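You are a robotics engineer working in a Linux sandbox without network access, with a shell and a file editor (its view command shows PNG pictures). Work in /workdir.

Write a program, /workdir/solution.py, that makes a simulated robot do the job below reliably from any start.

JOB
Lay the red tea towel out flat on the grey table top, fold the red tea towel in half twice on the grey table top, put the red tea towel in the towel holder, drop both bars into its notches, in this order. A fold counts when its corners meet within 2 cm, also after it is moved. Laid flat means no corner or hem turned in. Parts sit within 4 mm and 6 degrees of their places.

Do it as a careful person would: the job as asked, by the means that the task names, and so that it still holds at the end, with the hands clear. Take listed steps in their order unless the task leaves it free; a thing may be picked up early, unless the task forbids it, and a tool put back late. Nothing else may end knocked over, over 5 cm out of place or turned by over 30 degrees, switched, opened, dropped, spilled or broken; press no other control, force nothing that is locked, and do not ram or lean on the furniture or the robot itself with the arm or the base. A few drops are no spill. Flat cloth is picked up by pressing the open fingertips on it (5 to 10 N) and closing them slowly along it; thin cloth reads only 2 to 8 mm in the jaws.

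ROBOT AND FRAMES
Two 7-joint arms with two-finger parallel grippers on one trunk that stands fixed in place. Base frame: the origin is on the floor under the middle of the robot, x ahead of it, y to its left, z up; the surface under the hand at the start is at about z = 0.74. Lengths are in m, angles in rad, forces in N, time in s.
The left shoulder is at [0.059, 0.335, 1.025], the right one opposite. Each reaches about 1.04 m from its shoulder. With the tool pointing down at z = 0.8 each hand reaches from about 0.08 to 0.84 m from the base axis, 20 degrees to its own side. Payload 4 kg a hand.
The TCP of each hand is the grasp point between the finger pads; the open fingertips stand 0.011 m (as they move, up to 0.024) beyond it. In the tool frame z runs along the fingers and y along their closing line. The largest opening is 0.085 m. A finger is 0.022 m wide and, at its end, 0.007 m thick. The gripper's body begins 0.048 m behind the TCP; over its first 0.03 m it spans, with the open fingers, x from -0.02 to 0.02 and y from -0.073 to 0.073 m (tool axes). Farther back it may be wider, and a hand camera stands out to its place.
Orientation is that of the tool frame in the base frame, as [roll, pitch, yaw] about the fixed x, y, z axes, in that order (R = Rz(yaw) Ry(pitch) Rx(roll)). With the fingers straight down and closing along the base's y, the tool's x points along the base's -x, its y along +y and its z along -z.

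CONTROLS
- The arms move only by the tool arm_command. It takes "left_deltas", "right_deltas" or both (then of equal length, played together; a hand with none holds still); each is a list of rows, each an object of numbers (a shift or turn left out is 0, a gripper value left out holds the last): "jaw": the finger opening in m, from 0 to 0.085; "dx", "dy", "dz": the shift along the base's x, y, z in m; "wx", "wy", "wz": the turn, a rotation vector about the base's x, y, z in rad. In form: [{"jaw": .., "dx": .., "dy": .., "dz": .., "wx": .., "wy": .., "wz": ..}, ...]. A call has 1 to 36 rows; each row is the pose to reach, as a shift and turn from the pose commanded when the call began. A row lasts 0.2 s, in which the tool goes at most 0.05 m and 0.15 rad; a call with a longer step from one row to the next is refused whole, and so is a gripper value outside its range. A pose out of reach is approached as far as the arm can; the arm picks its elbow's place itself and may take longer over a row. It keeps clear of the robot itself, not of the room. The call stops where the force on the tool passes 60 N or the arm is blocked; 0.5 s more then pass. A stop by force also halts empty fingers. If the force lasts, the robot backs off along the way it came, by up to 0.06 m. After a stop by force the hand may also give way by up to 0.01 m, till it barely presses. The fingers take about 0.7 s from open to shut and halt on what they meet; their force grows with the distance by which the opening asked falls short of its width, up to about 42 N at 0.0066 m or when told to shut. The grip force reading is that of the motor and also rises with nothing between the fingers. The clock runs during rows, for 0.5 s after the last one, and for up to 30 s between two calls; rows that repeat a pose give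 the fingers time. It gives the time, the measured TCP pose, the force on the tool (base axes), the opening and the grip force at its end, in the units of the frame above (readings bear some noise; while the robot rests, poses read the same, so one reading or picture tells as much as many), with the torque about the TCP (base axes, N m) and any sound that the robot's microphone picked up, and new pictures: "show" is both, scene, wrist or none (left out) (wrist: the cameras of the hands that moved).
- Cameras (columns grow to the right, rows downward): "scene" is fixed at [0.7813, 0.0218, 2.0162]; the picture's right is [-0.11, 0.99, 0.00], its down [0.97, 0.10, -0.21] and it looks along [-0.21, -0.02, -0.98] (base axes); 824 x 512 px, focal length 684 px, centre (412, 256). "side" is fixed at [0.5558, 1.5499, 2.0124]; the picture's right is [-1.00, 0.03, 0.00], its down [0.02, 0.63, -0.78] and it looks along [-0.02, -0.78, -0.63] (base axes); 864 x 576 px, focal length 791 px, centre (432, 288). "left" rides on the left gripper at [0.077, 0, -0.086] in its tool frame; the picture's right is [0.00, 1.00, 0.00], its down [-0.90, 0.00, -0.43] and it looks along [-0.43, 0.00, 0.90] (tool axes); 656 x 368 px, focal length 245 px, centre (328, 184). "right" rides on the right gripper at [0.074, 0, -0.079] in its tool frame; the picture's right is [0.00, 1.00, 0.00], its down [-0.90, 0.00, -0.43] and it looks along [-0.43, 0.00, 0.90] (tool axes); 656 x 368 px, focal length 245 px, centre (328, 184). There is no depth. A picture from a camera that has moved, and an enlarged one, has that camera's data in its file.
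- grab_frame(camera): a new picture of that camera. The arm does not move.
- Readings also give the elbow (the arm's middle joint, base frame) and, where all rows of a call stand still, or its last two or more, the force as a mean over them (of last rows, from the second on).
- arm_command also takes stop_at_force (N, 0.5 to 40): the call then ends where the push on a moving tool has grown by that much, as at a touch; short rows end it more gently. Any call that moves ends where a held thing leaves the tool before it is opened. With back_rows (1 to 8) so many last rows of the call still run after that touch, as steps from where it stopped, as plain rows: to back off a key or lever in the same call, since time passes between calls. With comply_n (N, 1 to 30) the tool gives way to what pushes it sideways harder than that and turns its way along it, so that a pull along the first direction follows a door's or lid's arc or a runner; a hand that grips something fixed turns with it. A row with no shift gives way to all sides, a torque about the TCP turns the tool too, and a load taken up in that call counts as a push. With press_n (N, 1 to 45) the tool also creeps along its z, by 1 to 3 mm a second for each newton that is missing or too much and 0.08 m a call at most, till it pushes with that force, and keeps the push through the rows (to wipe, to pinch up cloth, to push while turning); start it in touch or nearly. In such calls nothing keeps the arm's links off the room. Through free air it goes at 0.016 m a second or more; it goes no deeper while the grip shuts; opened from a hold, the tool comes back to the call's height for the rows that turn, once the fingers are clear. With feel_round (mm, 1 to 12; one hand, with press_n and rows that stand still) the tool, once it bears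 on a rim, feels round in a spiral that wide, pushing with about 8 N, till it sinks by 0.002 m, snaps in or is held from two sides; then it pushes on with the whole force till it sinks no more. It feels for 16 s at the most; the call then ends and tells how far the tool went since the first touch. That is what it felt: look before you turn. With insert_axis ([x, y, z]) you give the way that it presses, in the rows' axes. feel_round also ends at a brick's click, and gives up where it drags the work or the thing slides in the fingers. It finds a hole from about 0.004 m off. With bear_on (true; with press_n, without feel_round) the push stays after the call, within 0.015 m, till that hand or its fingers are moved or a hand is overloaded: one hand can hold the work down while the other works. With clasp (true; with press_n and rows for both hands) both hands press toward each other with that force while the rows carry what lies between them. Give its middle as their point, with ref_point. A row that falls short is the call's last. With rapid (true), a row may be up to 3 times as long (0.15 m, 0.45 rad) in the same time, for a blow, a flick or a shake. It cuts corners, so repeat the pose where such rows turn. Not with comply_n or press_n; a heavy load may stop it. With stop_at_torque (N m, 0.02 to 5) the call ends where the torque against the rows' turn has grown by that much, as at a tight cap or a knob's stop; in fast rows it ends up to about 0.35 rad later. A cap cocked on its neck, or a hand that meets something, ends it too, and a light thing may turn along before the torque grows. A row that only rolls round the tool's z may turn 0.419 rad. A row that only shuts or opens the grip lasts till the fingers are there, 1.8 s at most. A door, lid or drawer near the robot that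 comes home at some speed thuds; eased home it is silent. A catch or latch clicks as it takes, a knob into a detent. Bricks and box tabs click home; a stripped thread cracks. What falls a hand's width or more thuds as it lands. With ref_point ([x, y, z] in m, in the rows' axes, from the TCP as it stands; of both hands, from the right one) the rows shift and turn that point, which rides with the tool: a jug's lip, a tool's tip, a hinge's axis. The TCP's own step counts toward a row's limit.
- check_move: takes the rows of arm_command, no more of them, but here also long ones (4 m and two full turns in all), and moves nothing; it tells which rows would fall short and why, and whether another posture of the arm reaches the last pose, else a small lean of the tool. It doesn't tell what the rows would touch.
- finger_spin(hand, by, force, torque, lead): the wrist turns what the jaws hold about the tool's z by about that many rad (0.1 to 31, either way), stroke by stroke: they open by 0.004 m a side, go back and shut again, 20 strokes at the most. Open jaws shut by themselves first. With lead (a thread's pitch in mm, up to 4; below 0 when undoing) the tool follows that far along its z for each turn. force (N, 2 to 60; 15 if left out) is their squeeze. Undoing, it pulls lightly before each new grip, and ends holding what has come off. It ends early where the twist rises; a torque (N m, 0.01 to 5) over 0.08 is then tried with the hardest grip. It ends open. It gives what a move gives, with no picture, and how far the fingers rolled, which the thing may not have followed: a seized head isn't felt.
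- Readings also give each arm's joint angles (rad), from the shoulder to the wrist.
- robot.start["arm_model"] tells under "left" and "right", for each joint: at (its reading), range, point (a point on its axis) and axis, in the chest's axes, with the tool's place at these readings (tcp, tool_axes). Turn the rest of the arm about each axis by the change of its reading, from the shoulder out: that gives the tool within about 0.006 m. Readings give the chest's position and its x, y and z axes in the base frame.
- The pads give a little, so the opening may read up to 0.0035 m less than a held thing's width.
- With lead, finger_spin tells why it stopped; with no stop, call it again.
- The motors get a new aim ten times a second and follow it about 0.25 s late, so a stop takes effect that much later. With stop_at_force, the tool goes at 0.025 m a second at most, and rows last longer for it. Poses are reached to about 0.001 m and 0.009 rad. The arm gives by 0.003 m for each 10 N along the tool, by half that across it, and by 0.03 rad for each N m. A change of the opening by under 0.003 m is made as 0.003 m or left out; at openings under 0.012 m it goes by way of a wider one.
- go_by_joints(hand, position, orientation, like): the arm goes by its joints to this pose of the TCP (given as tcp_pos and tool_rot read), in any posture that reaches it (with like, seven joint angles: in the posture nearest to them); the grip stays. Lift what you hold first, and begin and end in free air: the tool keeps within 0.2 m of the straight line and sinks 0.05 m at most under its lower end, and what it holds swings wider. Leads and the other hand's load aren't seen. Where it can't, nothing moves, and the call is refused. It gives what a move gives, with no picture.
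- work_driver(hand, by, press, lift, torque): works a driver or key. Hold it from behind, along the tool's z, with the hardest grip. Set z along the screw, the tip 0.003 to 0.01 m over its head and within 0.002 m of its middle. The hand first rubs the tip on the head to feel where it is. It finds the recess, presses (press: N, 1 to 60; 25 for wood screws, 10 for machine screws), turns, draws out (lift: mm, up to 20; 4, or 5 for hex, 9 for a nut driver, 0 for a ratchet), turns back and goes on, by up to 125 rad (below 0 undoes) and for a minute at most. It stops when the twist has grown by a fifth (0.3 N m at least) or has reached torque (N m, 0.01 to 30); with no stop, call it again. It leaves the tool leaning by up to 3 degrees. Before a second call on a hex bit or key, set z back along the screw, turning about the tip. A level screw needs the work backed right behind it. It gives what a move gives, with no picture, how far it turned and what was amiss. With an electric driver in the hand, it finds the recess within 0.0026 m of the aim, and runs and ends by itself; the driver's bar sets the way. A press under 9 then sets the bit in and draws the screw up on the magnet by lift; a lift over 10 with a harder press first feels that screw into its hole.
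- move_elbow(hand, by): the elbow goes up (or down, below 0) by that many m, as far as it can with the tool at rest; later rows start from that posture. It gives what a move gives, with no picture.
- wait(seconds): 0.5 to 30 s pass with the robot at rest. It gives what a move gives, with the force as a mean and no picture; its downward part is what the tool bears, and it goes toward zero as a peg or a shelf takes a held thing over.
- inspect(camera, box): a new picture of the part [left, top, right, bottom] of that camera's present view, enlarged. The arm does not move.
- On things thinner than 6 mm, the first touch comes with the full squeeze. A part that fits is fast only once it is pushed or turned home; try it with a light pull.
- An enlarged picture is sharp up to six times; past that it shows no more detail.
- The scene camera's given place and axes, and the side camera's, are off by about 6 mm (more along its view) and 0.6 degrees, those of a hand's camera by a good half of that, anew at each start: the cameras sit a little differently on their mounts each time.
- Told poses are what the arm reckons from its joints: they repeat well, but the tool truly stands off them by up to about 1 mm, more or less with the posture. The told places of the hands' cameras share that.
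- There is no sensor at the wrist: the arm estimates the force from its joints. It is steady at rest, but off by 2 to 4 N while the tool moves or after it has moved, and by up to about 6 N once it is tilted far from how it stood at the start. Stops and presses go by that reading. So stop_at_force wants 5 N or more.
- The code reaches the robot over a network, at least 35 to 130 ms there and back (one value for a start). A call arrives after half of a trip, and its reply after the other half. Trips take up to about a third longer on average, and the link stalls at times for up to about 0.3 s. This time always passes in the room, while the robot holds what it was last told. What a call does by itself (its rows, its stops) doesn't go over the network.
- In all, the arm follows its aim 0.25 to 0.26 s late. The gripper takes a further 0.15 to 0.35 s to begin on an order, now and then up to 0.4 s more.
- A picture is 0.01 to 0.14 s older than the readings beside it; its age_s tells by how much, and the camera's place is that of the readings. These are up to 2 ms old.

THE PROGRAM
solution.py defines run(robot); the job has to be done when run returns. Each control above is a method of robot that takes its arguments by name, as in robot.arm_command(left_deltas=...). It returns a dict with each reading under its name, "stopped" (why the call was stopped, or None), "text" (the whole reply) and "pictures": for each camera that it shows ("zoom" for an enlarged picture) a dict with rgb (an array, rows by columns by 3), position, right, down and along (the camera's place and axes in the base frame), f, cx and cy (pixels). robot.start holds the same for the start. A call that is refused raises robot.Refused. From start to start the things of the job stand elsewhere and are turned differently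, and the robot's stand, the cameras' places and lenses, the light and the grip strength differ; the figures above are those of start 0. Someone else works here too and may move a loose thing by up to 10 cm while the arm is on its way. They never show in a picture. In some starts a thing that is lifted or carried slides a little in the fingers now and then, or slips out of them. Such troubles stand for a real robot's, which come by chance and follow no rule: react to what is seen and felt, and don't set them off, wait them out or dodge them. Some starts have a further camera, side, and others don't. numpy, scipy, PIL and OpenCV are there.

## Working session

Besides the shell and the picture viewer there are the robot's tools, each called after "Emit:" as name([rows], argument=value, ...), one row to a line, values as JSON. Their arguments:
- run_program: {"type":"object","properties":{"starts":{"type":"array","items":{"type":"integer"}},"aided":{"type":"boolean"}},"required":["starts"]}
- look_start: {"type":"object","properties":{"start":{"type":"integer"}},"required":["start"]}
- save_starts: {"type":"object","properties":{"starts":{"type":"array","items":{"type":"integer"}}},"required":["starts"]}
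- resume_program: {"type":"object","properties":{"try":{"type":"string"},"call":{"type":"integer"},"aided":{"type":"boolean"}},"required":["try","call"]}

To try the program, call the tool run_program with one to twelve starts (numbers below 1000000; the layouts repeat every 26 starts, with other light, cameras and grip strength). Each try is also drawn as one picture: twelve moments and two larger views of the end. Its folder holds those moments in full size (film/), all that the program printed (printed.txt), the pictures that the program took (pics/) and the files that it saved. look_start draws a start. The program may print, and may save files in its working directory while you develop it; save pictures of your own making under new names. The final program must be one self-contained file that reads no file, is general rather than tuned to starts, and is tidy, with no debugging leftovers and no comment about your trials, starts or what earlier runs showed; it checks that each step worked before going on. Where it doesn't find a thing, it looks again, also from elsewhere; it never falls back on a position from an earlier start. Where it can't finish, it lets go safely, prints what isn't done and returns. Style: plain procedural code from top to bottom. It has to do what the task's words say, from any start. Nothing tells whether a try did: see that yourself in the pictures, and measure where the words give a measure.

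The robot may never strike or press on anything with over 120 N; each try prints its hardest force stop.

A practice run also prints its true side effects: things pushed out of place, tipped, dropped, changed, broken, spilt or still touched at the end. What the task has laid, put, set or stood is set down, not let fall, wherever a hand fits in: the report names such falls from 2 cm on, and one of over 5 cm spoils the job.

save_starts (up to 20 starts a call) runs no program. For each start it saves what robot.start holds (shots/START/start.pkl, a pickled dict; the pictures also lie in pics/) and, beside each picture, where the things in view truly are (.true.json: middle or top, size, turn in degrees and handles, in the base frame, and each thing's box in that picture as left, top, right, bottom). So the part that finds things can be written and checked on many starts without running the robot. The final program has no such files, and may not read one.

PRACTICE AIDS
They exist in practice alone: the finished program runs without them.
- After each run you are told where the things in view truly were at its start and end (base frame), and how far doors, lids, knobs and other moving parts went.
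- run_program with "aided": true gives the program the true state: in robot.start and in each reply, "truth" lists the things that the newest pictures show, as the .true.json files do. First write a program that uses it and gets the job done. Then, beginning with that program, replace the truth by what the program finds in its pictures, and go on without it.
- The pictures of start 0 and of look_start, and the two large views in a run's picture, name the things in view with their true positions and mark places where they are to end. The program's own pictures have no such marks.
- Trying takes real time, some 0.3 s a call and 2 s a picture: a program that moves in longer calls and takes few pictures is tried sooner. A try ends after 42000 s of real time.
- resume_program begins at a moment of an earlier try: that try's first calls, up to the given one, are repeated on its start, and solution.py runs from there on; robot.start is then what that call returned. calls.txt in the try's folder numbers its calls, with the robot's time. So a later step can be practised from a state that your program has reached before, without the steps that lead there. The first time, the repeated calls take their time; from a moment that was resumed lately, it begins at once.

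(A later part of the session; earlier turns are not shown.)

```bash
cd /workdir && cat core.py dev.py solution.py
```

```text
import math

import cv2
import numpy as np
from scipy import ndimage, optimize
from scipy.spatial.transform import Rotation

HANDS = ("left", "right")
OTHER = {"left": "right", "right": "left"}
SIDE = {"left": 1.0, "right": -1.0}
SHOULDER = {"left": np.array([0.06, 0.333, 1.025]), "right": np.array([0.06, -0.333, 1.025])}
UPPER_ARM, FOREARM, ARM_RADIUS, WRIST_TO_TIP, TCP_TO_TIP = 0.4208, 0.3143, 0.048, 0.3335, 0.024
HAND_BALLS = np.array([[0, -0.02, -0.02, 0.02], [0, 0.02, -0.02, 0.02], [0, -0.045, -0.075, 0.027], [0, 0.045, -0.075, 0.027],
                       [0, 0, -0.12, 0.04], [0, 0, -0.17, 0.042], [0, 0, -0.22, 0.045], [0, 0, -0.275, 0.046], [0.076, 0, -0.12, 0.023],
                       [0.047, -0.025, -0.18, 0.026], [0.047, 0.025, -0.18, 0.026], [-0.046, 0, -0.128, 0.027]])
CAMERA = np.array([0.076, 0.0, -0.107])
DOWN = np.diag([-1.0, 1.0, -1.0])
UP = np.array([0.0, 0.0, 1.0])
TOP, TABLE = 0.74, (0.69, 0.998)
LONG, SHORT, FIRM = 0.50, 0.345, 0.0016
HOLDER, RIM, NOTCH_AT, NOTCH_FLOOR = np.array([0.252, 0.332]), 0.029, 0.07, 0.046
BAR, SHAFT, CAP, CARRY = 0.28, 0.014, 0.022, 0.09
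END_INSET = 0.018
SWING = ((0.07, 0.06, 0.14, 0.4, 0.0), (0.15, 0.11, 0.2, 0.9, 0.0), (0.23, 0.13, 0.22, 1.57, 0.0), (0.3, 0.13, 0.22, 2.5, 0.15), (0.35, 0.13, 0.215, 3.1, 0.4))
LANDING = ((0.06, (0.08, 0.1), 0.6), (0.022, (0.037, 0.05), 0.7), (0.0, (0.011, 0.018), 0.7))
EVERYWHERE = (np.array([0.15, -1.1]), np.array([1.15, 0.7]))
S = {"mount": {hand: np.zeros(6) for hand in HANDS}, "calibrated": False, "wall": -2.0}


class Trouble(Exception):
    """The job cannot go on."""


class Retry(Exception):
    """A step went wrong and has to begin again with a new look."""


# ---------------------------------------------------------------- geometry

def norm(v):
    return float(np.linalg.norm(v))


def unit(v):
    v = np.asarray(v, float)
    return v / (norm(v) + 1e-12)


def along(angle):
    return np.array([np.cos(angle), np.sin(angle)])


def heading(v):
    return math.atan2(v[1], v[0])


def across(v):
    return np.array([-v[1], v[0]])


def wrap(angle, period=2 * math.pi):
    return (angle + period / 2) % period - period / 2


def at(xy, height):
    """The point that lies so high over the table top."""
    return np.array([xy[0], xy[1], TOP + height])


def turn(vector):
    return cv2.Rodrigues(np.asarray(vector, float))[0]


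def turn_vector(matrix):
    return Rotation.from_matrix(matrix).as_rotvec()


def tool_axes(yaw, lean):
    """Fingers down, turned by yaw (0: camera toward the robot), then leant so that they point along lean."""
    return turn([lean[1], -lean[0], 0.0]) @ turn([0.0, 0.0, yaw]) @ DOWN


def yaw_and_lean(axes, about):
    """The yaw, wound as near to about as can be, and the lean of a tool with these axes."""
    lean = unit(axes[:2, 2]) * math.acos(np.clip(-axes[2, 2], -1, 1))
    yaw = heading(tool_axes(0.0, lean).T @ axes[:, 1] * [-1, 1, 1]) - math.pi / 2
    return {"yaw": about + wrap(yaw - about), "lean": lean}


# ---------------------------------------------------------------- reach

def posture(hand, tip, axes):
    """Shoulder-to-wrist distance and wrist bend, with the elbow up."""
    z = axes[:, 2]
    wrist = tip - WRIST_TO_TIP * z - SHOULDER[hand]
    span = norm(wrist)
    rise = math.acos(np.clip((UPPER_ARM ** 2 + span ** 2 - FOREARM ** 2) / (2 * UPPER_ARM * span), -1, 1))
    out = wrist / span
    elbow = UPPER_ARM * (math.cos(rise) * out + math.sin(rise) * unit(UP - out[2] * out))
    return span, math.acos(np.clip(unit(wrist - elbow) @ z, -1, 1))


def reach_lean(hand, tip, lean=(0.0, 0.0), way=None, most=1.6):
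    """The lean nearest to the wished one, changed along way, with which the arm reaches tip; None if none does."""
    outward = unit((tip - SHOULDER[hand])[:2])
    way = outward if way is None else way * np.sign(way @ outward + 1e-9)
    lean = np.asarray(lean, float)
    sign = -1.0 if posture(hand, tip, tool_axes(0.0, lean))[0] < 0.275 else 1.0
    for extra in np.arange(0.0, most, 0.02):
        span, bend = posture(hand, tip, tool_axes(0.0, lean + sign * extra * way))
        if 0.275 <= span <= 0.712 and bend <= 1.9:
            return lean + sign * extra * way
    return None


def yaw_room(hand, tip, yaw):
    """How far the last joint stays from its ends."""
    return math.pi - abs(yaw - heading(tip - SHOULDER[hand]) - math.pi)


def pick_yaw(hand, tip, closing, near=None, then=()):
    """A yaw that shuts the fingers along closing and leaves room for the later (tip, turn) pairs."""
    near = S[hand]["yaw"] if near is None else near
    first = wrap(heading(closing) - math.pi / 2, math.pi)

    def cost(yaw):
        room = min([yaw_room(hand, tip, yaw)] + [yaw_room(hand, p, yaw + by) for p, by in then])
        return abs(yaw - near) + 40 * max(0.0, 0.3 - room)

    return min((first + k * math.pi for k in range(-1, 4)), key=cost)


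# ---------------------------------------------------------------- the arms' postures

def joints_of(hand):
    return np.array(S["now"][hand + "_joint angles"], float)


def arm_at(hand, joints):
    """The places of the arm's joints and of its TCP, the tool's axes, and how the tool follows each joint."""
    model, rotation, shift = S["arms"][hand], np.eye(3), np.array(S["now"]["chest position"], float)
    points, axes = [], []
    for point, axis, angle in zip(model["point"], model["axis"], joints - model["at"]):
        points.append(rotation @ point + shift)
        axes.append(rotation @ axis)
        rotation = turn(axes[-1] * angle) @ rotation
        shift = points[-1] - rotation @ point
    points, axes = np.array(points + [rotation @ model["tcp"] + shift]), np.array(axes)
    return points, rotation @ np.transpose(model["tool_axes"]), np.hstack([np.cross(axes, points[-1] - points[:-1]), axes]).T


def follow(hand, joints, state):
    """The joint angles that the arm takes for a hand state: it turns its joints as little as it can."""
    aim = tool_axes(state["yaw"], state["lean"])
    for _ in range(2):
        points, axes, slopes = arm_at(hand, joints)
        error = np.r_[state["tip"] - TCP_TO_TIP * aim[:, 2] - points[-1], turn_vector(aim @ axes.T)]
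        joints = joints + slopes.T @ np.linalg.solve(slopes @ slopes.T + 1e-4 * np.eye(6), error)
    return joints


def forecast(hand, joints, path):
    return np.array([joints := follow(hand, joints, state) for state in path])


def wall_gap(hand, course):
    """How near the elbow comes to the wall along the table's right edge."""
    return min(arm_at(hand, joints)[0][3, 1] for joints in course) - ARM_RADIUS - S["wall"]


def strain(hand, course):
    """How far the arm comes too near the wall or its joints' ends, or is left with its elbow aside; 0 if all is easy."""
    low, high = np.transpose(S["arms"][hand]["range"])
    ends = max(0.0, 0.07 - np.min([course - low, high - course]))
    return 40 * max(0.0, 0.045 - wall_gap(hand, course)) + 10 * ends + max(0.0, abs(course[-1, 2]) - 0.6)


def set_elbow(hand, path):
    """Swings the elbow, with the hand where it is, to the place from which the path is easiest; in small steps if it holds something."""
    choices = {0: joints_of(hand)}
    for sense in (1, -1):
        joints, swing = choices[0], sense * np.eye(7)[2]
        for step in range(1, 22):
            idle = np.linalg.svd(arm_at(hand, joints)[2])[2][-1]
            swing = idle * np.sign(idle @ swing)
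            choices[sense * step] = joints = follow(hand, joints + 0.1 * swing, S[hand])

    def cost(step):
        course = forecast(hand, choices[step], [S[hand]] + path[::-2][::-1])
        aside = np.abs(course[:, 2])
        return strain(hand, course) + 0.2 * (aside.mean() + aside[-1]) + 0.005 * abs(step)

    best, now = min(range(-21, 22, 3), key=cost), S["now"]
    for step in range(best, 0, -np.sign(best) * (3 if holds(hand) else 12) or 1)[::-1]:
        try:
            note(S["robot"].go_by_joints(hand=hand, position=now[hand + "_tcp_pos"], orientation=now[hand + "_tool_rot"], like=choices[step].tolist()))
        except S["robot"].Refused as why:
            log("   elbow refused", str(why)[:150])
            return
        log("   elbow", hand, choices[0][2], choices[step][2], joints_of(hand)[2], round(S["now"]["time_s"] - now["time_s"], 1), S["now"]["stopped"])


def clearance(joints):
    """The least gap between the two hands and arms."""
    balls = []
    for hand in HANDS:
        points, axes, _ = arm_at(hand, joints[hand])
        arm = np.vstack([np.linspace(points[5], points[3], 7), np.linspace(points[3], points[1], 8)])
        balls.append((np.vstack([points[-1] + (HAND_BALLS[:, :3] + TCP_TO_TIP * UP) @ axes.T, arm]), np.r_[HAND_BALLS[:, 3], [ARM_RADIUS] * len(arm)]))
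    (p, r), (q, s) = balls
    return float(np.min(np.linalg.norm(p[:, None] - q, axis=2) - r[:, None] - s))


def prepare(paths):
    """Sets the elbows of hands in free air for their paths, and makes sure that the arms meet neither the wall nor each other."""
    count = len(next(iter(paths.values())))
    courses = {hand: np.tile(joints_of(hand), (count + 1, 1)) for hand in HANDS}
    for hand, path in paths.items():
        courses[hand] = forecast(hand, joints_of(hand), [S[hand]] + path)
        if S[hand]["tip"][2] > TOP + 0.075 and strain(hand, courses[hand][1:]) > (0.4 if holds(hand) else 0.0):
            if P.get("v"): log("   strain", hand, courses[hand][1:].min(0), courses[hand][1:].max(0), wall_gap(hand, courses[hand]))
            set_elbow(hand, path)
            courses[hand] = forecast(hand, joints_of(hand), [S[hand]] + path)
        watch(hand, courses[hand])
        if wall_gap(hand, courses[hand]) < min(0.008, wall_gap(hand, courses[hand][:1]) - 0.003):
            raise Retry("an elbow would meet the wall")
    gaps = [clearance({hand: courses[hand][i] for hand in HANDS}) for i in range(count + 1)]
    if min(gaps) < 0.03: log("   tight", min(gaps), int(np.argmin(gaps)), count)
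    if min(gaps) < min(0.005, gaps[0] - 0.003):
        raise Retry("the arms would meet")


# ---------------------------------------------------------------- moving

def note(reply, zoomed=None):
    """Keeps the newest readings, and corrects the hand cameras' pictures by what is known of their mounts."""
    if "left_tcp_pos" in reply:
        S["now"] = reply
    pics = reply.get("pictures") or {}
    for name, hand in (("left", "left"), ("right", "right"), ("zoom", zoomed)):
        if name in pics and hand in HANDS:
            pics[name] = {**remounted(pics[name], S["mount"][hand]), "jaw": width(hand)}
    if "truth" in reply:
        S["truth"] = reply["truth"]
    return reply


def tool_pose(hand):
    now = S["now"]
    return np.array(now[hand + "_tcp_pos"], float), Rotation.from_euler("xyz", now[hand + "_tool_rot"]).as_matrix()


def tip_of(hand):
    tcp, axes = tool_pose(hand)
    return tcp + TCP_TO_TIP * axes[:, 2]


def width(hand):
    return S["now"][hand + "_width"]


def holds(hand):
    return S[hand]["jaw"] == 0.0 and width(hand) > 0.0007


def read_hand(hand):
    """Takes the hand's place, yaw and lean from the readings; the yaw's winding comes from the last joint."""
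    about = heading(tip_of(hand) - SHOULDER[hand]) + math.pi - SIDE[hand] * joints_of(hand)[6]
    if hand in S and abs(about - S[hand]["yaw"]) > 2.8: log("   winding", hand, about, S[hand]["yaw"])
    S[hand] = {"tip": tip_of(hand), **yaw_and_lean(tool_pose(hand)[1], about), "jaw": S.get(hand, {}).get("jaw")}


def play(paths, **options):
    """Plays lists of hand states, one for each row, in as many calls as it takes."""
    count = len(next(iter(paths.values())))
    prepare(paths)
    size = math.ceil(count / math.ceil(count / 36))
    for first in range(0, count, size):
        rows = {}
        for hand, path in paths.items():
            tcp, axes = tool_pose(hand)
            rows[hand + "_deltas"] = []
            for state in path[first:first + size]:
                aim = tool_axes(state["yaw"], state["lean"])
                step = np.r_[state["tip"] - TCP_TO_TIP * aim[:, 2] - tcp, turn_vector(aim @ axes.T)]
                row = dict(zip(("dx", "dy", "dz", "wx", "wy", "wz"), map(float, step)))
                if state["jaw"] is not None:
                    row["jaw"] = float(state["jaw"])
                rows[hand + "_deltas"].append(row)
        last = first + size >= count
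        try:
            reply = note(S["robot"].arm_command(**rows, **{k: v for k, v in options.items() if last or k != "show"}))
        except S["robot"].Refused as why:
            raise Retry(str(why)) from why
        missed = 0.0
        trace(rows, options)
        for hand, path in paths.items():
            S[hand] = dict(path[min(first + size, count) - 1])
            miss = norm(tip_of(hand) - S[hand]["tip"])
            if miss > 0.008 or reply["stopped"]:
                log("   off", hand, round(miss, 4), (reply["stopped"] or "")[:60], [x[:400] for x in reply["text"].split("\n") if "short" in x])
            missed = max(missed, miss)
            read_hand(hand)
        if reply["stopped"] and "stop_at_force" in options and "left the tool" not in reply["stopped"]:
            break
        if reply["stopped"] or missed > 0.05:
            raise Retry(reply["stopped"] or "a hand fell short of its goal")
    return reply


def go_home():
    """Takes each arm, by its joints, to the posture in which it began."""
    start, done = S["robot"].start, []
    for hand in HANDS * 2:
        try:
            if hand not in done:
                note(S["robot"].go_by_joints(hand=hand, position=start[hand + "_tcp_pos"], orientation=start[hand + "_tool_rot"], like=start[hand + "_joint angles"]))
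                done.append(hand)
        except S["robot"].Refused as why:
            log("   home refused", str(why)[:150])
            continue
        read_hand(hand)


def between(hand, a, b, part):
    state = {k: a[k] + (b[k] - a[k]) * part for k in ("tip", "yaw", "lean")}
    lean = reach_lean(hand, state["tip"], state["lean"])
    state["lean"] = state["lean"] if lean is None else lean
    state["jaw"] = b["jaw"]
    return state


def row_load(a, b, speed):
    """The step from one hand state to the next, as a part of what one row may hold."""
    ra, rb = tool_axes(a["yaw"], a["lean"]), tool_axes(b["yaw"], b["lean"])
    shift = norm(b["tip"] - a["tip"] - TCP_TO_TIP * (rb[:, 2] - ra[:, 2]))
    return max(shift / (0.2 * speed), norm(turn_vector(rb @ ra.T)) / 0.14)


def move(goals, speed=0.23, hold=0, **options):
    """Moves the hands together through their lists of goals (tip, yaw, lean, jaw; what is left out stays)."""
    goals = {h: g if isinstance(g, list) else [g] for h, g in goals.items()}
    ends = {h: dict(S[h]) for h in goals}
    paths = {h: [dict(S[h])] for h in goals}
    for leg in range(max(len(g) for g in goals.values())):
        starts = ends
        ends = {h: {**starts[h], **(g[leg] if leg < len(g) else {})} for h, g in goals.items()}
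        for end in ends.values():
< truncated lines 349-413 >
..."rgb"].shape[:2]
    shown = (px[..., 0] > 0) & (px[..., 0] < cols - 1) & (px[..., 1] > 0) & (px[..., 1] < rows - 1)
    if "jaw" in pic:
        u, v = np.abs(px[..., 0] - pic["cx"]) / pic["f"], (px[..., 1] - pic["cy"]) / pic["f"]
        gap = 4.0 * pic["jaw"]
        shown &= (v < 0.11) | (u > 0.12 + gap + 1.25 * (v - 0.11)) | ((u < gap - 0.05) & (v < 0.55))
    return cv2.remap(np.asarray(pic["rgb"], np.float32), px[..., 0], px[..., 1], cv2.INTER_LINEAR), shown


def from_above(pic, low, high, height, cell):
    """The picture redrawn on a level plane (rows along x, columns along y), and where it has something to show."""
    x, y = np.meshgrid(np.arange(low[0], high[0], cell), np.arange(low[1], high[1], cell), indexing="ij")
    return sample(pic, np.stack([x, y, np.full_like(x, TOP + height)], -1))


def tints(rgb, shown):
    """Redness, yellowness and brightness as logarithms, each against the grey of the table."""
    r, g, b = np.moveaxis(np.log(rgb + 6.0), -1, 0)
    red, yellow, light = r - g, g - b, g
    grey = shown & (red < 0.24) & (yellow < 0.3) & (light > np.percentile(light[shown], 90) - 0.7)
    if grey.sum() < 50:
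        grey = shown
    return [c - np.median(c[grey]) for c in (red, yellow, light)]


def cloth_view(pics, low, high, height=0.002, cell=0.001):
    """The towel seen from above in one or more pictures: its mask, its outline, and where nothing is known."""
    best = None
    for pic in pics:
        rgb, shown = from_above(pic, low, high, height, cell)
        if shown.sum() < 500:
            continue
        red, yellow, light = tints(cv2.GaussianBlur(rgb, (0, 0), 0.8), shown)
        dark = ((light < -0.8) & (red < 0.25)).astype(np.uint8)
        dark = cv2.dilate(cv2.morphologyEx(dark, cv2.MORPH_OPEN, disc(9)), disc(5))
        x, y = np.ogrid[low[0]:high[0]:cell, low[1]:high[1]:cell]
        range_ = np.sqrt((x - pic["position"][0]) ** 2 + (y - pic["position"][1]) ** 2 + (pic["position"][2] - TOP) ** 2)
        layer = np.dstack([np.where(shown & (dark == 0), 1.0 / range_, 0.0), red, yellow, light, rgb])
        best = layer if best is None else np.where(layer[..., :1] > best[..., :1], layer, best)
    if best is None:
        return None
    known, red, yellow, light = best[..., 0] > 0, best[..., 1], best[..., 2], best[..., 3]
    strong = (known & (red > 0.5) & (yellow < 0.3 * red)).astype(np.uint8)
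    strong = cv2.morphologyEx(strong, cv2.MORPH_OPEN, disc(2))
    pale = known & (red > 0.085) & (yellow < 0.6 * red + 0.06) & (cv2.dilate(strong, disc(13)) > 0)
    mask = cv2.morphologyEx(((strong > 0) | pale).astype(np.uint8), cv2.MORPH_OPEN, disc(1))
    mask = cv2.morphologyEx(np.pad(mask, 14), cv2.MORPH_CLOSE, disc(13))[14:-14, 14:-14].copy()
    contours = cv2.findContours(mask, cv2.RETR_EXTERNAL, cv2.CHAIN_APPROX_NONE)[0]
    contour = max(contours, key=cv2.contourArea, default=None)
    if contour is None or cv2.contourArea(contour) * cell ** 2 < 0.0006:
        return None
    mask = cv2.drawContours(np.zeros_like(mask), [contour], -1, 1, -1)
    cells = contour[:, 0, ::-1]
    edge = cv2.erode(np.pad(known, 1).astype(np.uint8), disc(5))[1:-1, 1:-1][cells[:, 0], cells[:, 1]] > 0
    ring = ndimage.gaussian_filter1d(cells * cell + low, 1.5, axis=0, mode="wrap")
    run = np.r_[0.0, np.cumsum(np.linalg.norm(np.diff(ring, axis=0), axis=1))]
    even = np.arange(0.0, run[-1], 0.001)
    outline = np.stack([np.interp(even, run, ring[:, k]) for k in (0, 1)], -1)
    free = np.interp(even, run, edge.astype(float)) > 0.99
    if np.sum(outline[:, 0] * np.roll(outline[:, 1], -1) - outline[:, 1] * np.roll(outline[:, 0], -1)) < 0:
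        outline, free = outline[::-1], free[::-1]
    return {"mask": mask, "known": known, "outline": outline, "free": free, "low": np.array(low), "cell": cell, "rgb": best[..., 4:],
            "red": red, "area": mask.sum() * cell ** 2, "middle": np.array(ndimage.center_of_mass(mask)) * cell + low}


def fit_line(points):
    """A point, the direction from the first point to the last, and the scatter about the line."""
    middle = points.mean(0)
    way = np.linalg.svd(points - middle, full_matrices=False)[2][0]
    way = way * np.sign(way @ (points[-1] - points[0]) + 1e-12)
    return middle, way, float(np.std((points - middle) @ across(way)))


def crossing(p, u, q, v):
    return p + u * ((q - p) @ across(v)) / (u @ across(v) + 1e-12)


def straight_run(view, index, step):
    """How many outline points on from index, in the sense of step, stay on one straight line."""
    line = view["outline"]
    points = line[(index + step * np.arange(8, min(640, len(line) // 2))) % len(line)]
    run = 0
    for n in range(12, len(points), 4):
        chord = unit(points[n] - points[0])
        if np.abs((points[:n] - points[0]) @ across(chord)).max() > 0.003 + 0.000018 * n:
            break
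        run = n
    return run + 8


def weave_match(view, xy, way, radius=0.033):
    """How the checks round xy run: the size of the number tells how plainly, its real part how well along and across way."""
    i, j = np.round((xy - view["low"]) / view["cell"]).astype(int)
    r = int(radius / view["cell"])
    box = np.s_[max(i - r, 0):max(i + r, 2), max(j - r, 0):max(j + r, 2)]
    inside = cv2.erode(view["mask"] & view["known"], disc(3))[box]
    if inside.sum() < 200:
        return 0j
    dx, dy = np.gradient(cv2.GaussianBlur(view["red"][box], (0, 0), 1.5))
    weight = (dx ** 2 + dy ** 2) * inside
    return np.sum(weight * np.exp(4j * (np.arctan2(dy, dx) - heading(way)))) / (weight.sum() + 1e-9)


def find_tips(view):
    """The pointed places of the outline, each with its two edges and whether it is a flat corner of the towel."""
    line, count = view["outline"], len(view["outline"])
    ahead, behind = np.roll(line, -22, 0) - line, line - np.roll(line, 22, 0)
    bend = np.arctan2(behind[:, 0] * ahead[:, 1] - behind[:, 1] * ahead[:, 0], np.sum(ahead * behind, 1))
    tips = []
    for i in np.flatnonzero((bend > 0.7) & (bend == ndimage.maximum_filter1d(bend, 41, mode="wrap"))):
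        if not view["free"][(i + np.arange(-20, 21)) % count].all():
            continue
        runs = [straight_run(view, i, s) for s in (1, -1)]
        (p, u, su), (q, v, sv) = (fit_line(line[(i + s * np.arange(8, np.clip(n - 10, 50, 80))) % count]) for s, n in zip((1, -1), runs))
        angle = math.acos(np.clip(u @ v, -1, 1))
        point = crossing(p, u, q, v) if 0.9 < angle < 2.3 else line[i]
        blunt = float(np.min(np.linalg.norm(line - point, axis=1)))
        point = point if blunt < 0.012 else line[i]
        inward = unit(unit(p - line[i]) + unit(q - line[i]))
        weave = weave_match(view, point + 0.05 * inward, along(heading(inward) + math.pi / 4))
        around = point + 0.08 * along(np.linspace(0.0, 2 * math.pi, 72, endpoint=False)).T
        bulk = 4 * np.mean(ndimage.map_coordinates(view["mask"], ((around - view["low"]) / view["cell"]).T, order=0))
        tips.append({"point": point, "inward": inward, "edges": (u, v), "angle": angle, "blunt": blunt, "weave": weave.real, "plain": abs(weave), "bulk": bulk,
                     "runs": [n * 0.001 for n in runs], "ends": [line[(i + s * n) % count] for s, n in zip((1, -1), runs)],
                     "clean": abs(angle - math.pi / 2) < 0.27 and blunt < 0.01 and max(su, sv) < 0.0017 and weave.real > 0.42})
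    return tips
import time, pickle, os, re
T0=time.time()
START=int(re.search(r'start(\d+)',os.getcwd()).group(1)) if 'start' in os.getcwd() else -1
def log(*a):
    with open('log.txt','a') as f: print(*[np.round(x,3).tolist() if isinstance(x,np.ndarray) else round(x,4) if isinstance(x,float) else x for x in a],file=f)
def begin(robot):
    S['robot']=robot; note(robot.start); S['arms']=robot.start['arm_model']
    for h in HANDS: read_hand(h)
    S['cams']=dict(robot.start.get('pictures') or {})
def cam(name):
    if name not in S['cams']:
        S['cams'][name]=note(S['robot'].grab_frame(camera=name))['pictures'][name]
    return S['cams'][name]
def thing(name,key=None):
    return [t for t in S['truth'] if t['name']==name and (key is None or key in t)]
def tc(): return np.array(thing('red tea towel')[0]['own_corners'])
def st(tag):
    n=S['now']; t=thing('red tea towel') if 'truth' in S else None
    log(f"[{tag}] t={n['time_s']} real={time.time()-T0:.0f}", *(f"{h[0]}:{np.round(tip_of(h),3).tolist()} y{math.degrees(S[h]['yaw']):.0f} w={n[h+'_width']} F={n[h+'_contact_force']}" for h in HANDS))
    if t and tag[0]!='_': log('      ',t[0]['own_corners'],t[0]['lies_open'],t[0]['top_z'], {k:v for k,v in t[0].items() if k not in ('name','centre','corners','top_z','own_corners','lies_open','box')} or '')
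NS=[0]
def keep(tag,rgb):
    NS[0]+=1; cv2.imwrite(f'v{NS[0]:02d}_{tag}.jpg',np.clip(rgb,0,255).astype(np.uint8)[...,::-1],[cv2.IMWRITE_JPEG_QUALITY,90])
def zoom(name,c,r,tag=None):
    if name=='side' and 'side' not in S['cams']: name='scene'
    pic=cam(name); u=project(pic,c); k=pic['f']*r/((np.array(c)-pic['position'])@pic['along']); h,w=pic['rgb'].shape[:2]
    b=[max(0,u[0]-k*w/h),max(0,u[1]-k),min(w,u[0]+k*w/h),min(h,u[1]+k)]
    try: p=note(S['robot'].inspect(camera=name,box=[int(x) for x in b]))['pictures']['zoom']
    except Exception as e: log('zoom failed',e); return None
    if tag: keep(tag,p['rgb'])
    return p
def snap(name,tag=None):
    p=note(S['robot'].grab_frame(camera=name))['pictures'][name]
    if tag: keep(tag,p['rgb'])
    return p
def draw(view,tips=(),marks=()):
    im=np.ascontiguousarray(np.clip(view['rgb'],0,255).astype(np.uint8)); im[~view['known']]//=3
    P=lambda p:tuple(int(round(x)) for x in ((np.asarray(p)[:2]-view['low'])/view['cell'])[::-1])
    for p,f in zip(view['outline'][::2],view['free'][::2]): cv2.circle(im,P(p),0,(0,255,0) if f else (255,0,255))
    for t in tips:
        for e in t['edges']: cv2.line(im,P(t['point']),P(t['point']+0.03*e),(0,0,255),1)
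        cv2.putText(im,f"{math.degrees(t['angle']):.0f} b{t['blunt']*1000:.0f} w{t['weave']:.1f} {t['runs'][0]*100:.0f}/{t['runs'][1]*100:.0f}",(min(P(t['point'])[0],im.shape[1]-140),P(t['point'])[1]),0,0.45,(0,255,255) if t['clean'] else (255,255,0),1)
    for m in marks: cv2.circle(im,P(m),4,(0,255,255),1)
    return im
def show(tag,view,tips=(),marks=(),pics=None):
    if view is None: log('no view',tag); return
    if 'truth' in S and thing('red tea towel'): marks=list(marks)+list(tc())
    keep(tag,draw(view,tips,marks))
    if pics: pickle.dump((pics,S.get('truth')),open(f'v{NS[0]:02d}_{tag}.pkl','wb'))
def jaws(h,tag):
    if not P.get('jaws'): return
    p=note(S['robot'].inspect(camera=h,box=[228,150,428,262]))['pictures']['zoom']; keep(tag+h[0],p['rgb'])
P=dict(over=0.0025,tries=14,attempts=3,slack1=0.009,slack2=0.006,slack3=0.008,jaws=0,cap=600,high=(0.04,0.055,0.07)[START%3])
def jw(h,tag): keep(tag,note(S['robot'].inspect(camera=h,box=[218,126,438,250]))['pictures']['zoom']['rgb'])
def set_table(tb):
    near=tb[0]-0.345; S['wall']=tb[1]-0.499
    S['table']=dict(right=tb[1]-0.134,near=near,far=tb[0]+0.345,left=tb[1]+0.499,middle=tb[1]+0.183,front=max(near+0.035,0.37))
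def gaps():
    if 'truth' not in S or not thing('red tea towel'): return ''
    c=tc(); return np.round([norm(c[i]-c[j]) for i,j in ((0,1),(3,2),(0,3),(1,2),(0,2),(1,3))],3)
def truth_of(name):
    return [(t['centre'],t['yaw'],t.get('tilt')) for t in thing(name,'centre')] if 'truth' in S else ''
def dump(tag,pic):
    pickle.dump((pic,S.get('truth')),open(f'v{NS[0]:02d}_{tag}.pkl','wb'))
def restore(robot,folder,jaws=None):
    import ast
    S['robot']=robot; note(robot.start); S['cams']={}; S['arms']=robot.start.get('arm_model') or pickle.load(open('/workdir/shots/13/start.pkl','rb'))['arm_model']
    for h in HANDS:
        read_hand(h); S[h]['jaw']=0.0 if width(h)<0.012 else None
    lines=open(f'/workdir/runs/{folder}/log.txt').read().split('\n')
    z=[l for l in lines if l.startswith('zone')][0]
    S['table']=ast.literal_eval(z[5:z.index('}')+1]); S['holder']=np.array(ast.literal_eval(z[z.index('}')+2:z.index(']')+1]))
    S['wall']=S['table']['left']-TABLE[1]
    m=[np.array(ast.literal_eval(l[6:l.index(']')+1])) for l in lines if l.startswith('mount')]
    if m: S['mount']=dict(zip(HANDS,m)); S['calibrated']=True
    with open('log.txt','a') as f:
        print(z,file=f)
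        for l in lines:
            if l.startswith('mount'): print(l,file=f)
TR=[]
def trace(rows,options):
    if S['now']['time_s']>P['cap']: P['cap']=1e9; raise Trouble('time cap')
    n=S['now']; TR.append((rows,{k:v for k,v in options.items()},{k:v for k,v in n.items() if k.endswith(('angles','elbow','tcp_pos','tool_rot')) or k=='time_s'}))
    pickle.dump(TR,open('joints.pkl','wb'))
def watch(hand,course):
    low,high=np.transpose(S['arms'][hand]['range']); room=np.minimum(course-low,high-course).min(0); w=wall_gap(hand,course)
    if room.min()<0.05 or w<0.03: log('   watch',hand,'joint',int(room.argmin())+1,float(room.min()),'wall',float(w))
def on_plane(pic, pixels, z):
    px = np.asarray(pixels, float)
    ray = pic["along"] + ((px[..., :1] - pic["cx"]) * pic["right"] + (px[..., 1:] - pic["cy"]) * pic["down"]) / pic["f"]
    return pic["position"] + ray * (z - pic["position"][2]) / ray[..., 2:]
def sides(box,length,breadth,what):
    try: c=corners_of(box); w=box['way']
    except Retry: return
    log('SIDES',what,np.array([length,breadth]),'len l/r',np.array([(c[2]-c[0])@w,(c[3]-c[1])@w])-length,'br behind/ahead',np.array([(c[0]-c[1])@across(w),(c[2]-c[3])@across(w)])-breadth,gaps(),tc() if 'truth' in S and thing('red tea towel') else '')
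P.update(off=0.0,down=1.3)
def kin():
    if P.get('fake') or 'truth' not in S or not thing('red tea towel'): return
    c=tc(); k=c[np.argsort(-c[:,2])[:2]] if S['left']['tip'][2]>0.8 else c[np.argsort(np.linalg.norm(c-S['left']['tip'],axis=1))[:4]]
    log('   in tool',((k-tip_of('left'))@tool_pose('left')[1]*1000).round().astype(int).tolist())
def sidelook(tag):
    c=tc().mean(0)
    for yaw,d,h,tilt in ((math.pi,0.07,0.035,1.1),):
        pic=look({'left':[{'tip':at(c[:2]+[0,0.12],0.12),'jaw':0.085},{'tip':at(c[:2]+[-0.03,d],h+0.04),'yaw':yaw,'lean':(0,-tilt)}]})['left']
        z=enlarged('left',pic,c+np.array([[-.03,.02,-.02],[.08,-.06,.03],[-.03,-.06,.03],[.08,.02,-.02]])); keep(tag,z['rgb']); dump(tag,z)
def saved_view(folder):
    import glob
    pics,_=pickle.load(open(sorted(glob.glob(f'/workdir/runs/{folder}/v*_measure.pkl'))[-1],'rb')); return zone_view(pics,0.004)
def snaps(tag,hands=('left',)):
    if P.get('fake') or not P.get('jaws'): return
    for h in hands:
        p=snap(h,tag+h[0]); dump(tag+h[0],p)
def kpair():
    c=tc(); return c[np.argsort(np.linalg.norm(c-S['right']['tip'],axis=1))[:2]]
def krel(tag,guess):
    if P.get('fake') or 'truth' not in S or not thing('red tea towel'): return
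    k=kpair(); log(tag,'K-guess',k[0]-guess,k[1]-guess,'lean',S['right']['lean'])
for f in ('core','find','cloth','fold','bars','main','dev'): exec(open(f'/workdir/{f}.py').read())
```

```bash
cd /workdir && cat cloth.py
```

```text
# ---------------------------------------------------------------- handling cloth

def finger_short(jaw):
    """How far the open fingertips stay behind the place of the shut ones."""
    return 0.013 * (jaw / 0.085) ** 2.3


def level_lean(hand, xy, yaw, most=0.5):
    """A lean about the closing line that reaches xy, so that both fingertips meet the table together."""
    return reach_lean(hand, at(xy, 0.0), way=along(yaw), most=most)


def side_yaw(hand):
    """The yaw at which the hand's camera stands toward the other hand."""
    return math.pi - SIDE[hand] * math.pi / 2


def zone_view(pics, height=0.002):
    table = S["table"]
    return cloth_view(pics, np.array([table["near"] - 0.03, table["middle"] - 0.42]), np.array([table["far"], table["left"] + 0.03]), height)


def survey_pictures(x=None):
    """Looks at the free part of the table with both hands' cameras."""
    table = S["table"]
    x = table["front"] + 0.13 if x is None else x
    return list(look({h: {**over(h, np.array([x, table["middle"] + SIDE[h] * 0.16]), side_yaw(h), 0.47), "jaw": 0.085} for h in HANDS}).values())


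def survey():
    pics = survey_pictures()
    view = zone_view(pics)
    show("survey", view, find_tips(view) if view else (), pics=pics); st("survey")
    if view is None:
        raise Retry("the towel is not seen")
    return {**view, "pics": pics}


def close_look(aims):
    """Looks closely at a tip with each hand, (tip, yaw) for each, and gives the tips as seen from there."""
    pics = look({h: {**over(h, t["point"] + 0.02 * t["inward"], yaw, 0.225, 0.24), "jaw": 0.07} for h, (t, yaw) in aims.items()})
    found = {}
    for hand, (tip, _) in aims.items():
        view = cloth_view([pics[hand]], tip["point"] - 0.14, tip["point"] + 0.14)
        tips = find_tips(view) if view else []
        show("close" + hand[0], view, tips, pics=[pics[hand]])
        tips = [t for t in tips if norm(t["point"] - tip["point"]) < 0.035 and t["inward"] @ tip["inward"] > 0.5]
        if tips:
            found[hand] = min(tips, key=lambda t: norm(t["point"] - tip["point"]))
        elif view is not None and np.min(np.linalg.norm(view["outline"][view["free"]] - tip["point"], axis=1), initial=1.0) < 0.012:
            found[hand] = tip
        else:
            raise Retry("the towel is not where it was")
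    return found


def find_mount(pics, xy):
    """The shift and turn of a hand's camera at which its pictures of the spread towel round xy agree best."""
    x, y = np.meshgrid(*(np.arange(c - 0.18, c + 0.18, 0.003) for c in xy), indexing="ij")
    grid = np.stack([x, y, np.full_like(x, TOP + 0.002)], -1)
    doubt, fix = np.array([0.004, 0.004, 0.012, 0.006, 0.006, 0.006]), np.zeros(6)

    def misfit(fix, blur, shown=None):
        rgb, seen = map(np.array, zip(*(sample(remounted(pic, fix * doubt), grid) for pic in pics)))
        shown = ndimage.binary_erosion(seen, np.ones((1, 4 * blur + 1, 4 * blur + 1))) if shown is None else shown
        red = ndimage.gaussian_filter(np.log((rgb[..., 0] + 6) / (rgb[..., 1] + 6)), (0, blur, blur))
        return (red - (red * shown).sum(0) / np.maximum(shown.sum(0), 1))[shown], shown

    for blur in (4, 4, 4, 3, 3, 2, 2, 1, 1, 1, 1):
        error, shown = misfit(fix, blur)
        slopes = np.array([(misfit(fix + 0.1 * step, blur, shown)[0] - error) / 0.1 for step in np.eye(6)])
        weighted = slopes / (error.var() + error ** 2) / (60 * blur ** 2)
        fix = fix - np.linalg.solve(weighted @ slopes.T + np.eye(6), weighted @ error + fix)
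    log("mount", (fix * doubt).round(4).tolist(), float(error.std()))
    return fix * doubt if np.abs(fix).max() < 4 else np.zeros(6)


def calibrate(view):
    """Finds how the hands' cameras sit on their mounts, from pictures of the spread towel at several yaws and heights."""
    spots = {h: view["middle"] + [0.0, SIDE[h] * 0.16] for h in HANDS}
    shots = [look({h: over(h, spots[h], side_yaw(h) + SIDE[h] * by, height, 0.2) for h in HANDS})
             for by, height in ((0.0, 0.26), (math.pi / 2, 0.3), (math.pi, 0.26), (math.pi, 0.44), (math.pi / 2, 0.44))]
    pickle.dump((shots, view["pics"], spots), open("calib.pkl", "wb"))
    S["mount"] = {h: find_mount([shot[h] for shot in shots] + [pic], spots[h]) for h, pic in zip(HANDS, view["pics"])}
    S["calibrated"] = True


def edge_from(view, origin, way, band=0.03):
    """How far the outline lies from origin along way."""
    line = view["outline"] - origin
    far = line @ way
    far = far[(np.abs(line @ across(way)) < band) & (far > 0)]
    return float(np.median(far)) if len(far) else 0.0


def outline_box(view, way):
    """The rectangle that fits the outline, its length about along way, and how far the outline falls short of it or spills over it."""
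    angle = math.radians(cv2.minAreaRect(view["outline"].astype(np.float32))[2])
    way, middle = along(heading(way) + wrap(angle - heading(way), math.pi / 2)), view["middle"]
    for _ in range(3):
        ahead, behind = (edge_from(view, middle, s * way, 0.06) for s in (1, -1))
        length, middle = ahead + behind, middle + way * (ahead - behind) / 2
        cuts = [middle + s * way * 0.33 * length for s in (1, -1)]
        sides = np.array([[edge_from(view, cut, s * across(way), 0.12 * length) for s in (1, -1)] for cut in cuts])
        cuts = [cut + across(way) * (left - right) / 2 for cut, (left, right) in zip(cuts, sides)]
        middle, way, breadth = np.mean(cuts, 0), unit(cuts[0] - cuts[1]), sides.sum() / 2
    own = (view["outline"] - middle) @ np.array([way, across(way)]).T
    out = np.max(np.abs(own) - [length / 2, breadth / 2], axis=1)
    blunt = [np.min(np.linalg.norm(own - [u * length / 2, v * breadth / 2], axis=1)) for u in (-1, 1) for v in (-1, 1)]
    box = {"view": view, "middle": middle, "way": way, "length": length, "breadth": breadth, "short": max(-out.min(), 0.7 * max(blunt)), "spill": out.max(),
           "blunt": max(blunt)}
    log("box", middle, round(math.degrees(heading(way)), 1), *(round(float(box[k]), 4) for k in ("length", "breadth", "short", "spill")), np.array(blunt), np.ptp(own, axis=0), "free", float(view["free"].mean()))
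    return box


def measure(view, height):
    """Looks at both ends of the spread towel from close above; gives the rectangle that fits it."""
    box = outline_box(view, [0.0, 1.0])
    by = heading(box["way"]) - math.pi / 2
    pics = look({h: over(h, box["middle"] + SIDE[h] * box["way"] * 0.2, side_yaw(h) + by, 0.27, 0.2) for h in HANDS})
    pics = view["pics"] + list(pics.values())
    view = zone_view(pics, height)
    if view is None:
        raise Retry("the towel is not where it was")
    show("measure", view, pics=pics); log("gaps", gaps())
    return outline_box(view, box["way"])


def shut(jobs):
    """Presses the open fingers down and shuts them while the inner one stays. A job is (inward, gap)."""
    parts = [1.0] * 5 + list(np.linspace(1, 0, 8)[1:]) + [0.0]
    play({h: [{**S[h], "jaw": gap * k, "tip": S[h]["tip"] + np.r_[inward * gap * (1 - k) / 2, 0.0]} for k in parts] for h, (inward, gap) in jobs.items()}, press_n=7)
    st("shut")
    return all(width(hand) > FIRM for hand in jobs)


def pinch(jobs, aside=0.0):
    """Takes the cloth's edge, the outer finger starting just off it. A job is (edge, inward, depth, yaw)."""
    goals, grips = {}, {}
    for hand, (edge, inward, depth, yaw) in jobs.items():
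        gap = depth + 0.012
        closing = across(along(yaw)) * np.sign(across(along(yaw)) @ inward)
        xy = edge + inward * depth - closing * gap / 2
        lean = reach_lean(hand, at(xy, 0.0), (0.0, aside), along(yaw), 0.75)
        lean = reach_lean(hand, at(xy, 0.0)) if lean is None else lean
        if lean is None:
            raise Retry("the towel is out of reach")
        low = 0.007 - finger_short(gap) + 0.011 * math.sin(norm(lean))
        goals[hand] = [{"tip": at(xy, 0.06), "yaw": yaw, "lean": lean, "jaw": gap}, {"tip": at(xy, 0.018)}, {"tip": at(xy, low)}]
        grips[hand] = (closing, gap)
    move(goals, speed=0.18)
    return shut(grips)


def lifts(hands):
    """Lifts what the hands have pinched a little; if one has no firm hold, they set it down again and let go."""
    spots = {h: S[h]["tip"] for h in hands}
    if all(width(hand) > FIRM for hand in hands):
        try:
            move({h: {"tip": at(spots[h], 0.075)} for h in hands}, speed=0.13, hold=1)
        except Retry as why:
            log("   lift:", str(why)[:70], [width(h) for h in hands])
        if all(holds(hand) for hand in hands):
            return True
        move({h: {"tip": at(spots[h], 0.012)} for h in hands}, speed=0.13)
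    log("weak")
    let_go(hands)
    return False


def check_hold(*hands):
    for hand in hands:
        if not holds(hand):
            raise Retry("the %s hand is empty" % hand)


def let_go(hands=HANDS, jaw=0.04):
    """Opens the hands where they are and lifts them clear."""
    move({h: [{"jaw": jaw}, {}, {}, {}, {"tip": at(S[h]["tip"], max(0.1, S[h]["tip"][2] - TOP))}] for h in hands})


def put_down():
    """Draws whatever cloth still hangs from the hands well onto the table, and lets go."""
    hands = [h for h in HANDS if holds(h) and S[h]["tip"][2] > TOP + 0.05]
    if len(hands) == 1:
        hand, table = hands[0], S["table"]
        move({OTHER[hand]: [{"jaw": 0.04}, {"tip": S[OTHER[hand]]["tip"] + [0.0, -SIDE[hand] * 0.1, 0.08]}, park(OTHER[hand], table["middle"])]})
        move({hand: [{"tip": at([table["front"] + x, table["middle"]], z), "lean": (0.0, 0.0)} for x, z in ((0.1, 0.55), (0.2, 0.2), (0.3, 0.04))]})
    elif hands:
        shift = at([S["table"]["front"] + 0.25, S["table"]["middle"]], 0.04) - (S["left"]["tip"] + S["right"]["tip"]) / 2
        move({h: [{"tip": S[h]["tip"] + shift * [0.5, 1.0, 0.0]}, {"tip": S[h]["tip"] + shift}] for h in HANDS})
    let_go()


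def recover():
    """Puts down what is held; arms that have got into an awkward posture first go back to the one they began in."""
    for _ in range(2):
        try:
            put_down()
            if all(abs(joints_of(hand)[2]) < 1.3 for hand in HANDS):
                return
        except Retry as why:
            log("   recover:", str(why)[:70])
        go_home()


def pull_taut(most):
    """Draws the hands apart along y until the cloth pulls; gives the span."""
    span = abs(S["left"]["tip"][1] - S["right"]["tip"][1])
    if most > span:
        move({h: {"tip": S[h]["tip"] + [0.0, SIDE[h] * (most - span) / 2, 0.0]} for h in HANDS}, speed=0.025, stop_at_force=5)
    check_hold(*HANDS)
    return norm(tip_of("left") - tip_of("right"))


def pair(x, height, span, y=None, **more):
    """Goals for two hands that hold a line along y."""
    y = S["table"]["middle"] if y is None else y
    return {h: {"tip": at([x, y + SIDE[h] * span / 2], height), **more} for h in HANDS}


def together(*pairs):
    return {h: [p[h] for p in pairs] for h in HANDS}


def tip_yaw(hand, tip):
    """The yaw that pinches a tip so that the cloth will face the other hand at yaw pi, and how far reach turns it aside."""
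    middle = heading(at(tip["point"], 0.0) - SHOULDER[hand]) + math.pi
    for by in sorted(np.arange(-3.1, 3.11, 0.1), key=abs):
        yaw = middle + wrap(heading(tip["inward"]) - SIDE[hand] * math.pi / 2 + by - middle)
        if abs(yaw - middle) < math.pi - 0.25 and level_lean(hand, tip["point"], yaw) is not None:
            return yaw, abs(by)
    return middle, math.pi


def take_tip(hand, tip):
    """Pinches a tip of the towel along its middle line."""
    for depth in (0.04, 0.046, 0.052):
        tip = close_look({hand: (tip, tip_yaw(hand, tip)[0])})[hand]
        pinch({hand: (tip["point"], tip["inward"], depth, tip_yaw(hand, tip)[0])})
        if lifts([hand]):
            return
    raise Retry("a tip of the towel cannot be pinched")


def park(hand, y):
    """The goal where a hand waits while the other one works round y."""
    y = SIDE[hand] * max(SIDE[hand] * y + 0.33, 0.1)
    return {"tip": at([S["table"]["front"] + 0.02, y], 0.25), "lean": (0.0, 0.0), "yaw": math.pi}


def draw_in(span, length, end, low=0.01, y=None):
    """Lets the held cloth hang beyond the table's near edge and draws it in over that edge, until the hands are at x = end and so low."""
    near = S["table"]["near"]
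    legs = [pair(x, z, span, y) for x, z in ((near - 0.04, length + 0.04), (near - 0.04, max(0.08, length - 0.13)), (near + 0.04, max(0.065, 1.3 * low)),
                                               (min(near + 0.13, end - 0.03), max(0.028, 1.45 * low)), (end - 0.01, max(0.016, low)), (end, low))]
    for leg in legs:
        for hand in HANDS:
            leg[hand]["lean"] = (0.0, 0.0)
    move(together(*legs[:2]), speed=0.2); st("over")
    check_hold(*HANDS)
    move(together(*legs[2:]), speed=0.17)
    check_hold(*HANDS); st("laid")


def take_lowest(holder):
    """Hangs the towel from one hand, draws it in over the table's edge and takes its free end with the other hand."""
    near, middle = S["table"]["near"], S["table"]["middle"]
    taker, side = OTHER[holder], SIDE[holder]
    y = np.clip(0.0, middle - 0.15, middle + 0.15)
    move({holder: [{"tip": at(S[holder]["tip"], 0.2), "lean": (0.0, 0.0)}, {"tip": at([near + 0.12, y], 0.6), "yaw": side_yaw(holder)}],
          taker: park(taker, y)})
    check_hold(holder); st("hang")
    move({holder: [{"tip": at([max(near - 0.07, 0.19), y], height)} for height in (0.6, 0.4)]}, speed=0.2); st("over")
    spot = np.array([near + 0.12, y + side * 0.03])
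    reply = move({holder: [{"tip": at([near + 0.1, y + side * 0.03], 0.3)}, {"tip": at([near + 0.43, y + side * 0.15], 0.3)}, {}],
                  taker: [{}, {"yaw": side_yaw(holder), "jaw": 0.06}, over(taker, spot, side_yaw(holder), 0.307)]}, speed=0.2, show="wrist")
    check_hold(holder); st("strip")
    view = zone_view([reply["pictures"][taker]])
    tips = find_tips(view) if view else []
    show("strip", view, tips, pics=[reply["pictures"][taker]])
    if not tips:
        raise Retry("no free end")
    take_tip(taker, max(tips, key=lambda t: norm(t["point"] - S[holder]["tip"][:2]) + 0.04 * t["clean"]))


def stretch(height, slack, most):
    """Raises both hands with the cloth between them and pulls it taut; gives the span."""
    hang = pair(S["table"]["near"] + 0.08, height, slack, lean=(0.0, 0.0), yaw=math.pi)
    move(hang)
    return pull_taut(most) - 0.007


def lay_diagonal():
    """Lays the towel down doubled along the line between the hands. Gives the hand at which the upper layer's long hem ends."""
    table = S["table"]
    span = stretch(0.33, 0.4, 0.6)
    log("diagonal span", span); st("taut")
    end = max(table["near"] + 0.33, 0.62)
    draw_in(span, 0.29, end, 0.045, table["middle"] + 0.015)
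    if span < 0.5:
        return None
    pics = [grab(hand) for hand in HANDS]
    view = zone_view(pics)
    spots = [np.array([end - x, table["middle"] + 0.015 + y]) for x in (0.06, 0.1) for y in (-0.1, -0.05, 0.0, 0.05, 0.1)]
    twist = sum(weave_match(view, spot, [0.0, 1.0]) for spot in spots) if view else 0j
    show("twist", view, marks=spots, pics=pics); log("twist", twist)
    return "left" if twist.imag < 0 else "right"


def hand_over(hand):
    """Sets one hand's end of the towel down and lifts that hand."""
    move({hand: {"tip": at(S[hand]["tip"][:2] - [0.0, SIDE[hand] * 0.025], 0.014)}}, speed=0.1)
    let_go([hand])


def take_peak(hand):
    """Takes the corner of the upper layer that lies on this hand's side; False if no flat corner is there."""
    held = S[OTHER[hand]]["tip"][:2]
    spot = held + [-0.26, SIDE[hand] * 0.39]
    yaw = side_yaw(OTHER[hand])
    pic = look({hand: {**over(hand, spot, yaw, 0.357), "jaw": 0.07}})[hand]
    view = zone_view([pic])
    tips = find_tips(view) if view else []
    show("peak", view, tips, pics=[pic])
    tips = [t for t in tips if norm(t["point"] - spot) < 0.1 and t["angle"] < 2.0 and t["weave"] > 0.3]
    if tips:
        take_tip(hand, max(tips, key=lambda t: norm(t["point"] - held)))
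    return bool(tips)


def open_out(view, tips):
    """Finds a diagonal by letting the towel hang, goes on from there to a long hem, and lays the towel down from that."""
    def merit(choice):
        hand, tip = choice
        return (0.5 * tip["clean"] + tip["plain"] - tip["bulk"] + 4 * norm(tip["point"] - view["middle"]) + 1.5 * tip["point"][0]
                - 0.7 * tip_yaw(hand, tip)[1] - norm(tip["point"] - SHOULDER[hand][:2]))

    holder, tip = max(((h, t) for h in HANDS for t in tips), key=merit)
    move({OTHER[holder]: park(OTHER[holder], tip["point"][1])})
    take_tip(holder, tip)
    for _ in range(3):
        take_lowest(holder)
        keeper = lay_diagonal()
        holder = keeper or OTHER[holder]
        hand_over(OTHER[holder])
        if keeper and take_peak(OTHER[holder]):
            span = stretch(0.39, 0.38, LONG)
            log("hem span", span); st("taut")
            draw_in(span, SHORT, S["table"]["front"] + SHORT - 0.015, 0.014)
            break
    let_go()


def long_hems(view, tips):
    """The pairs of corners, the left one first, that a straight long hem joins."""
    pairs = []
    for a, b in zip(tips, tips[1:] + tips[:1]):
        a, b = sorted((a, b), key=lambda t: -t["point"][1])
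        way = unit(a["point"] - b["point"])
        hem = np.linspace(a["point"], b["point"], 12)
        straight = all(np.min(np.linalg.norm(view["outline"] - p, axis=1)) < 0.045 for p in hem)
        square = all(1.2 < t["angle"] < 2.05 and t["weave"] > 0.3 for t in (a, b))
        if straight and square and way[1] > 0.75 and LONG - 0.06 < norm(a["point"] - b["point"]) < LONG + 0.025:
            pairs.append((a, b))
    return pairs


def lay_from_hem(ends, deeper):
    """Takes a long hem by its corners, lets the towel hang from it, and draws it in over the table's edge."""
    way = unit(ends[0]["point"] - ends[1]["point"])
    inward = across(way) * np.sign(across(way) @ ends[0]["inward"])
    yaws = {h: side_yaw(h) + heading(way) - math.pi / 2 for h in HANDS}
    tips = close_look({h: (t, yaws[h]) for h, t in zip(HANDS, ends)})
    pinch({h: (t["point"] - SIDE[h] * 0.014 * way, inward, 0.033 + deeper, yaws[h]) for h, t in tips.items()})
    if not lifts(HANDS):
        return False
    span = norm(S["left"]["tip"] - S["right"]["tip"])
    hang = pair(S["table"]["near"] + 0.08, SHORT + 0.04, span - 0.004)
    for hand in HANDS:
        hang[hand].update(yaw=side_yaw(hand), lean=(0.0, 0.0))
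    move(hang)
    check_hold(*HANDS)
    draw_in(span - 0.002, SHORT, S["table"]["front"] + SHORT - 0.02 - 0.25 * P["high"], P["high"])
    if inward[0] > 0:
        tips = {h: at(S[h]["tip"], 0.6 * P["high"]) for h in HANDS}
        move({h: [{"tip": tip}, {"jaw": 0.04, "tip": tip + [0.018, 0.0, 0.0]}, {}, {}, {}, {"tip": at(tip + [0.06, 0.0, 0.0], 0.01)}] for h, tip in tips.items()}, speed=0.08)
    let_go()
    return True


def is_flat(box):
    return box["length"] > LONG - 0.016 and box["breadth"] > SHORT + 0.003 and max(box["short"], box["spill"], box["blunt"]) < 0.0105


def lay_flat():
    """Works on the towel until it lies flat with its long hems along y; gives the rectangle that fits it."""
    lays = misses = 0
    for _ in range(P["tries"]):
        try:
            view = survey()
            spread = view["area"] / (LONG * SHORT)
            log("spread", spread)
            if spread > 0.8 and not S["calibrated"]:
                calibrate(view)
                continue
            if spread > 0.92 and lays >= 2 and is_flat(box := measure(view, 0.002)):
                return box
            tips = find_tips(view)
            hems = long_hems(view, tips)
            log("hems", [(a["point"].round(3).tolist(), b["point"].round(3).tolist()) for a, b in hems])
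            if hems and misses < 3 and lays < (5 if spread > 0.8 else 1):
                laid = lay_from_hem(min(hems, key=lambda e: e[0]["point"][0] + e[1]["point"][0]), 0.004 * misses)
                lays, misses = (lays + 1, 0) if laid else (lays, misses + 1)
            else:
                lays = misses = 0
                open_out(view, tips)
        except Retry as why:
            log("again:", why)
            lays = 0
            recover()
    raise Trouble("the towel does not lie flat")
```

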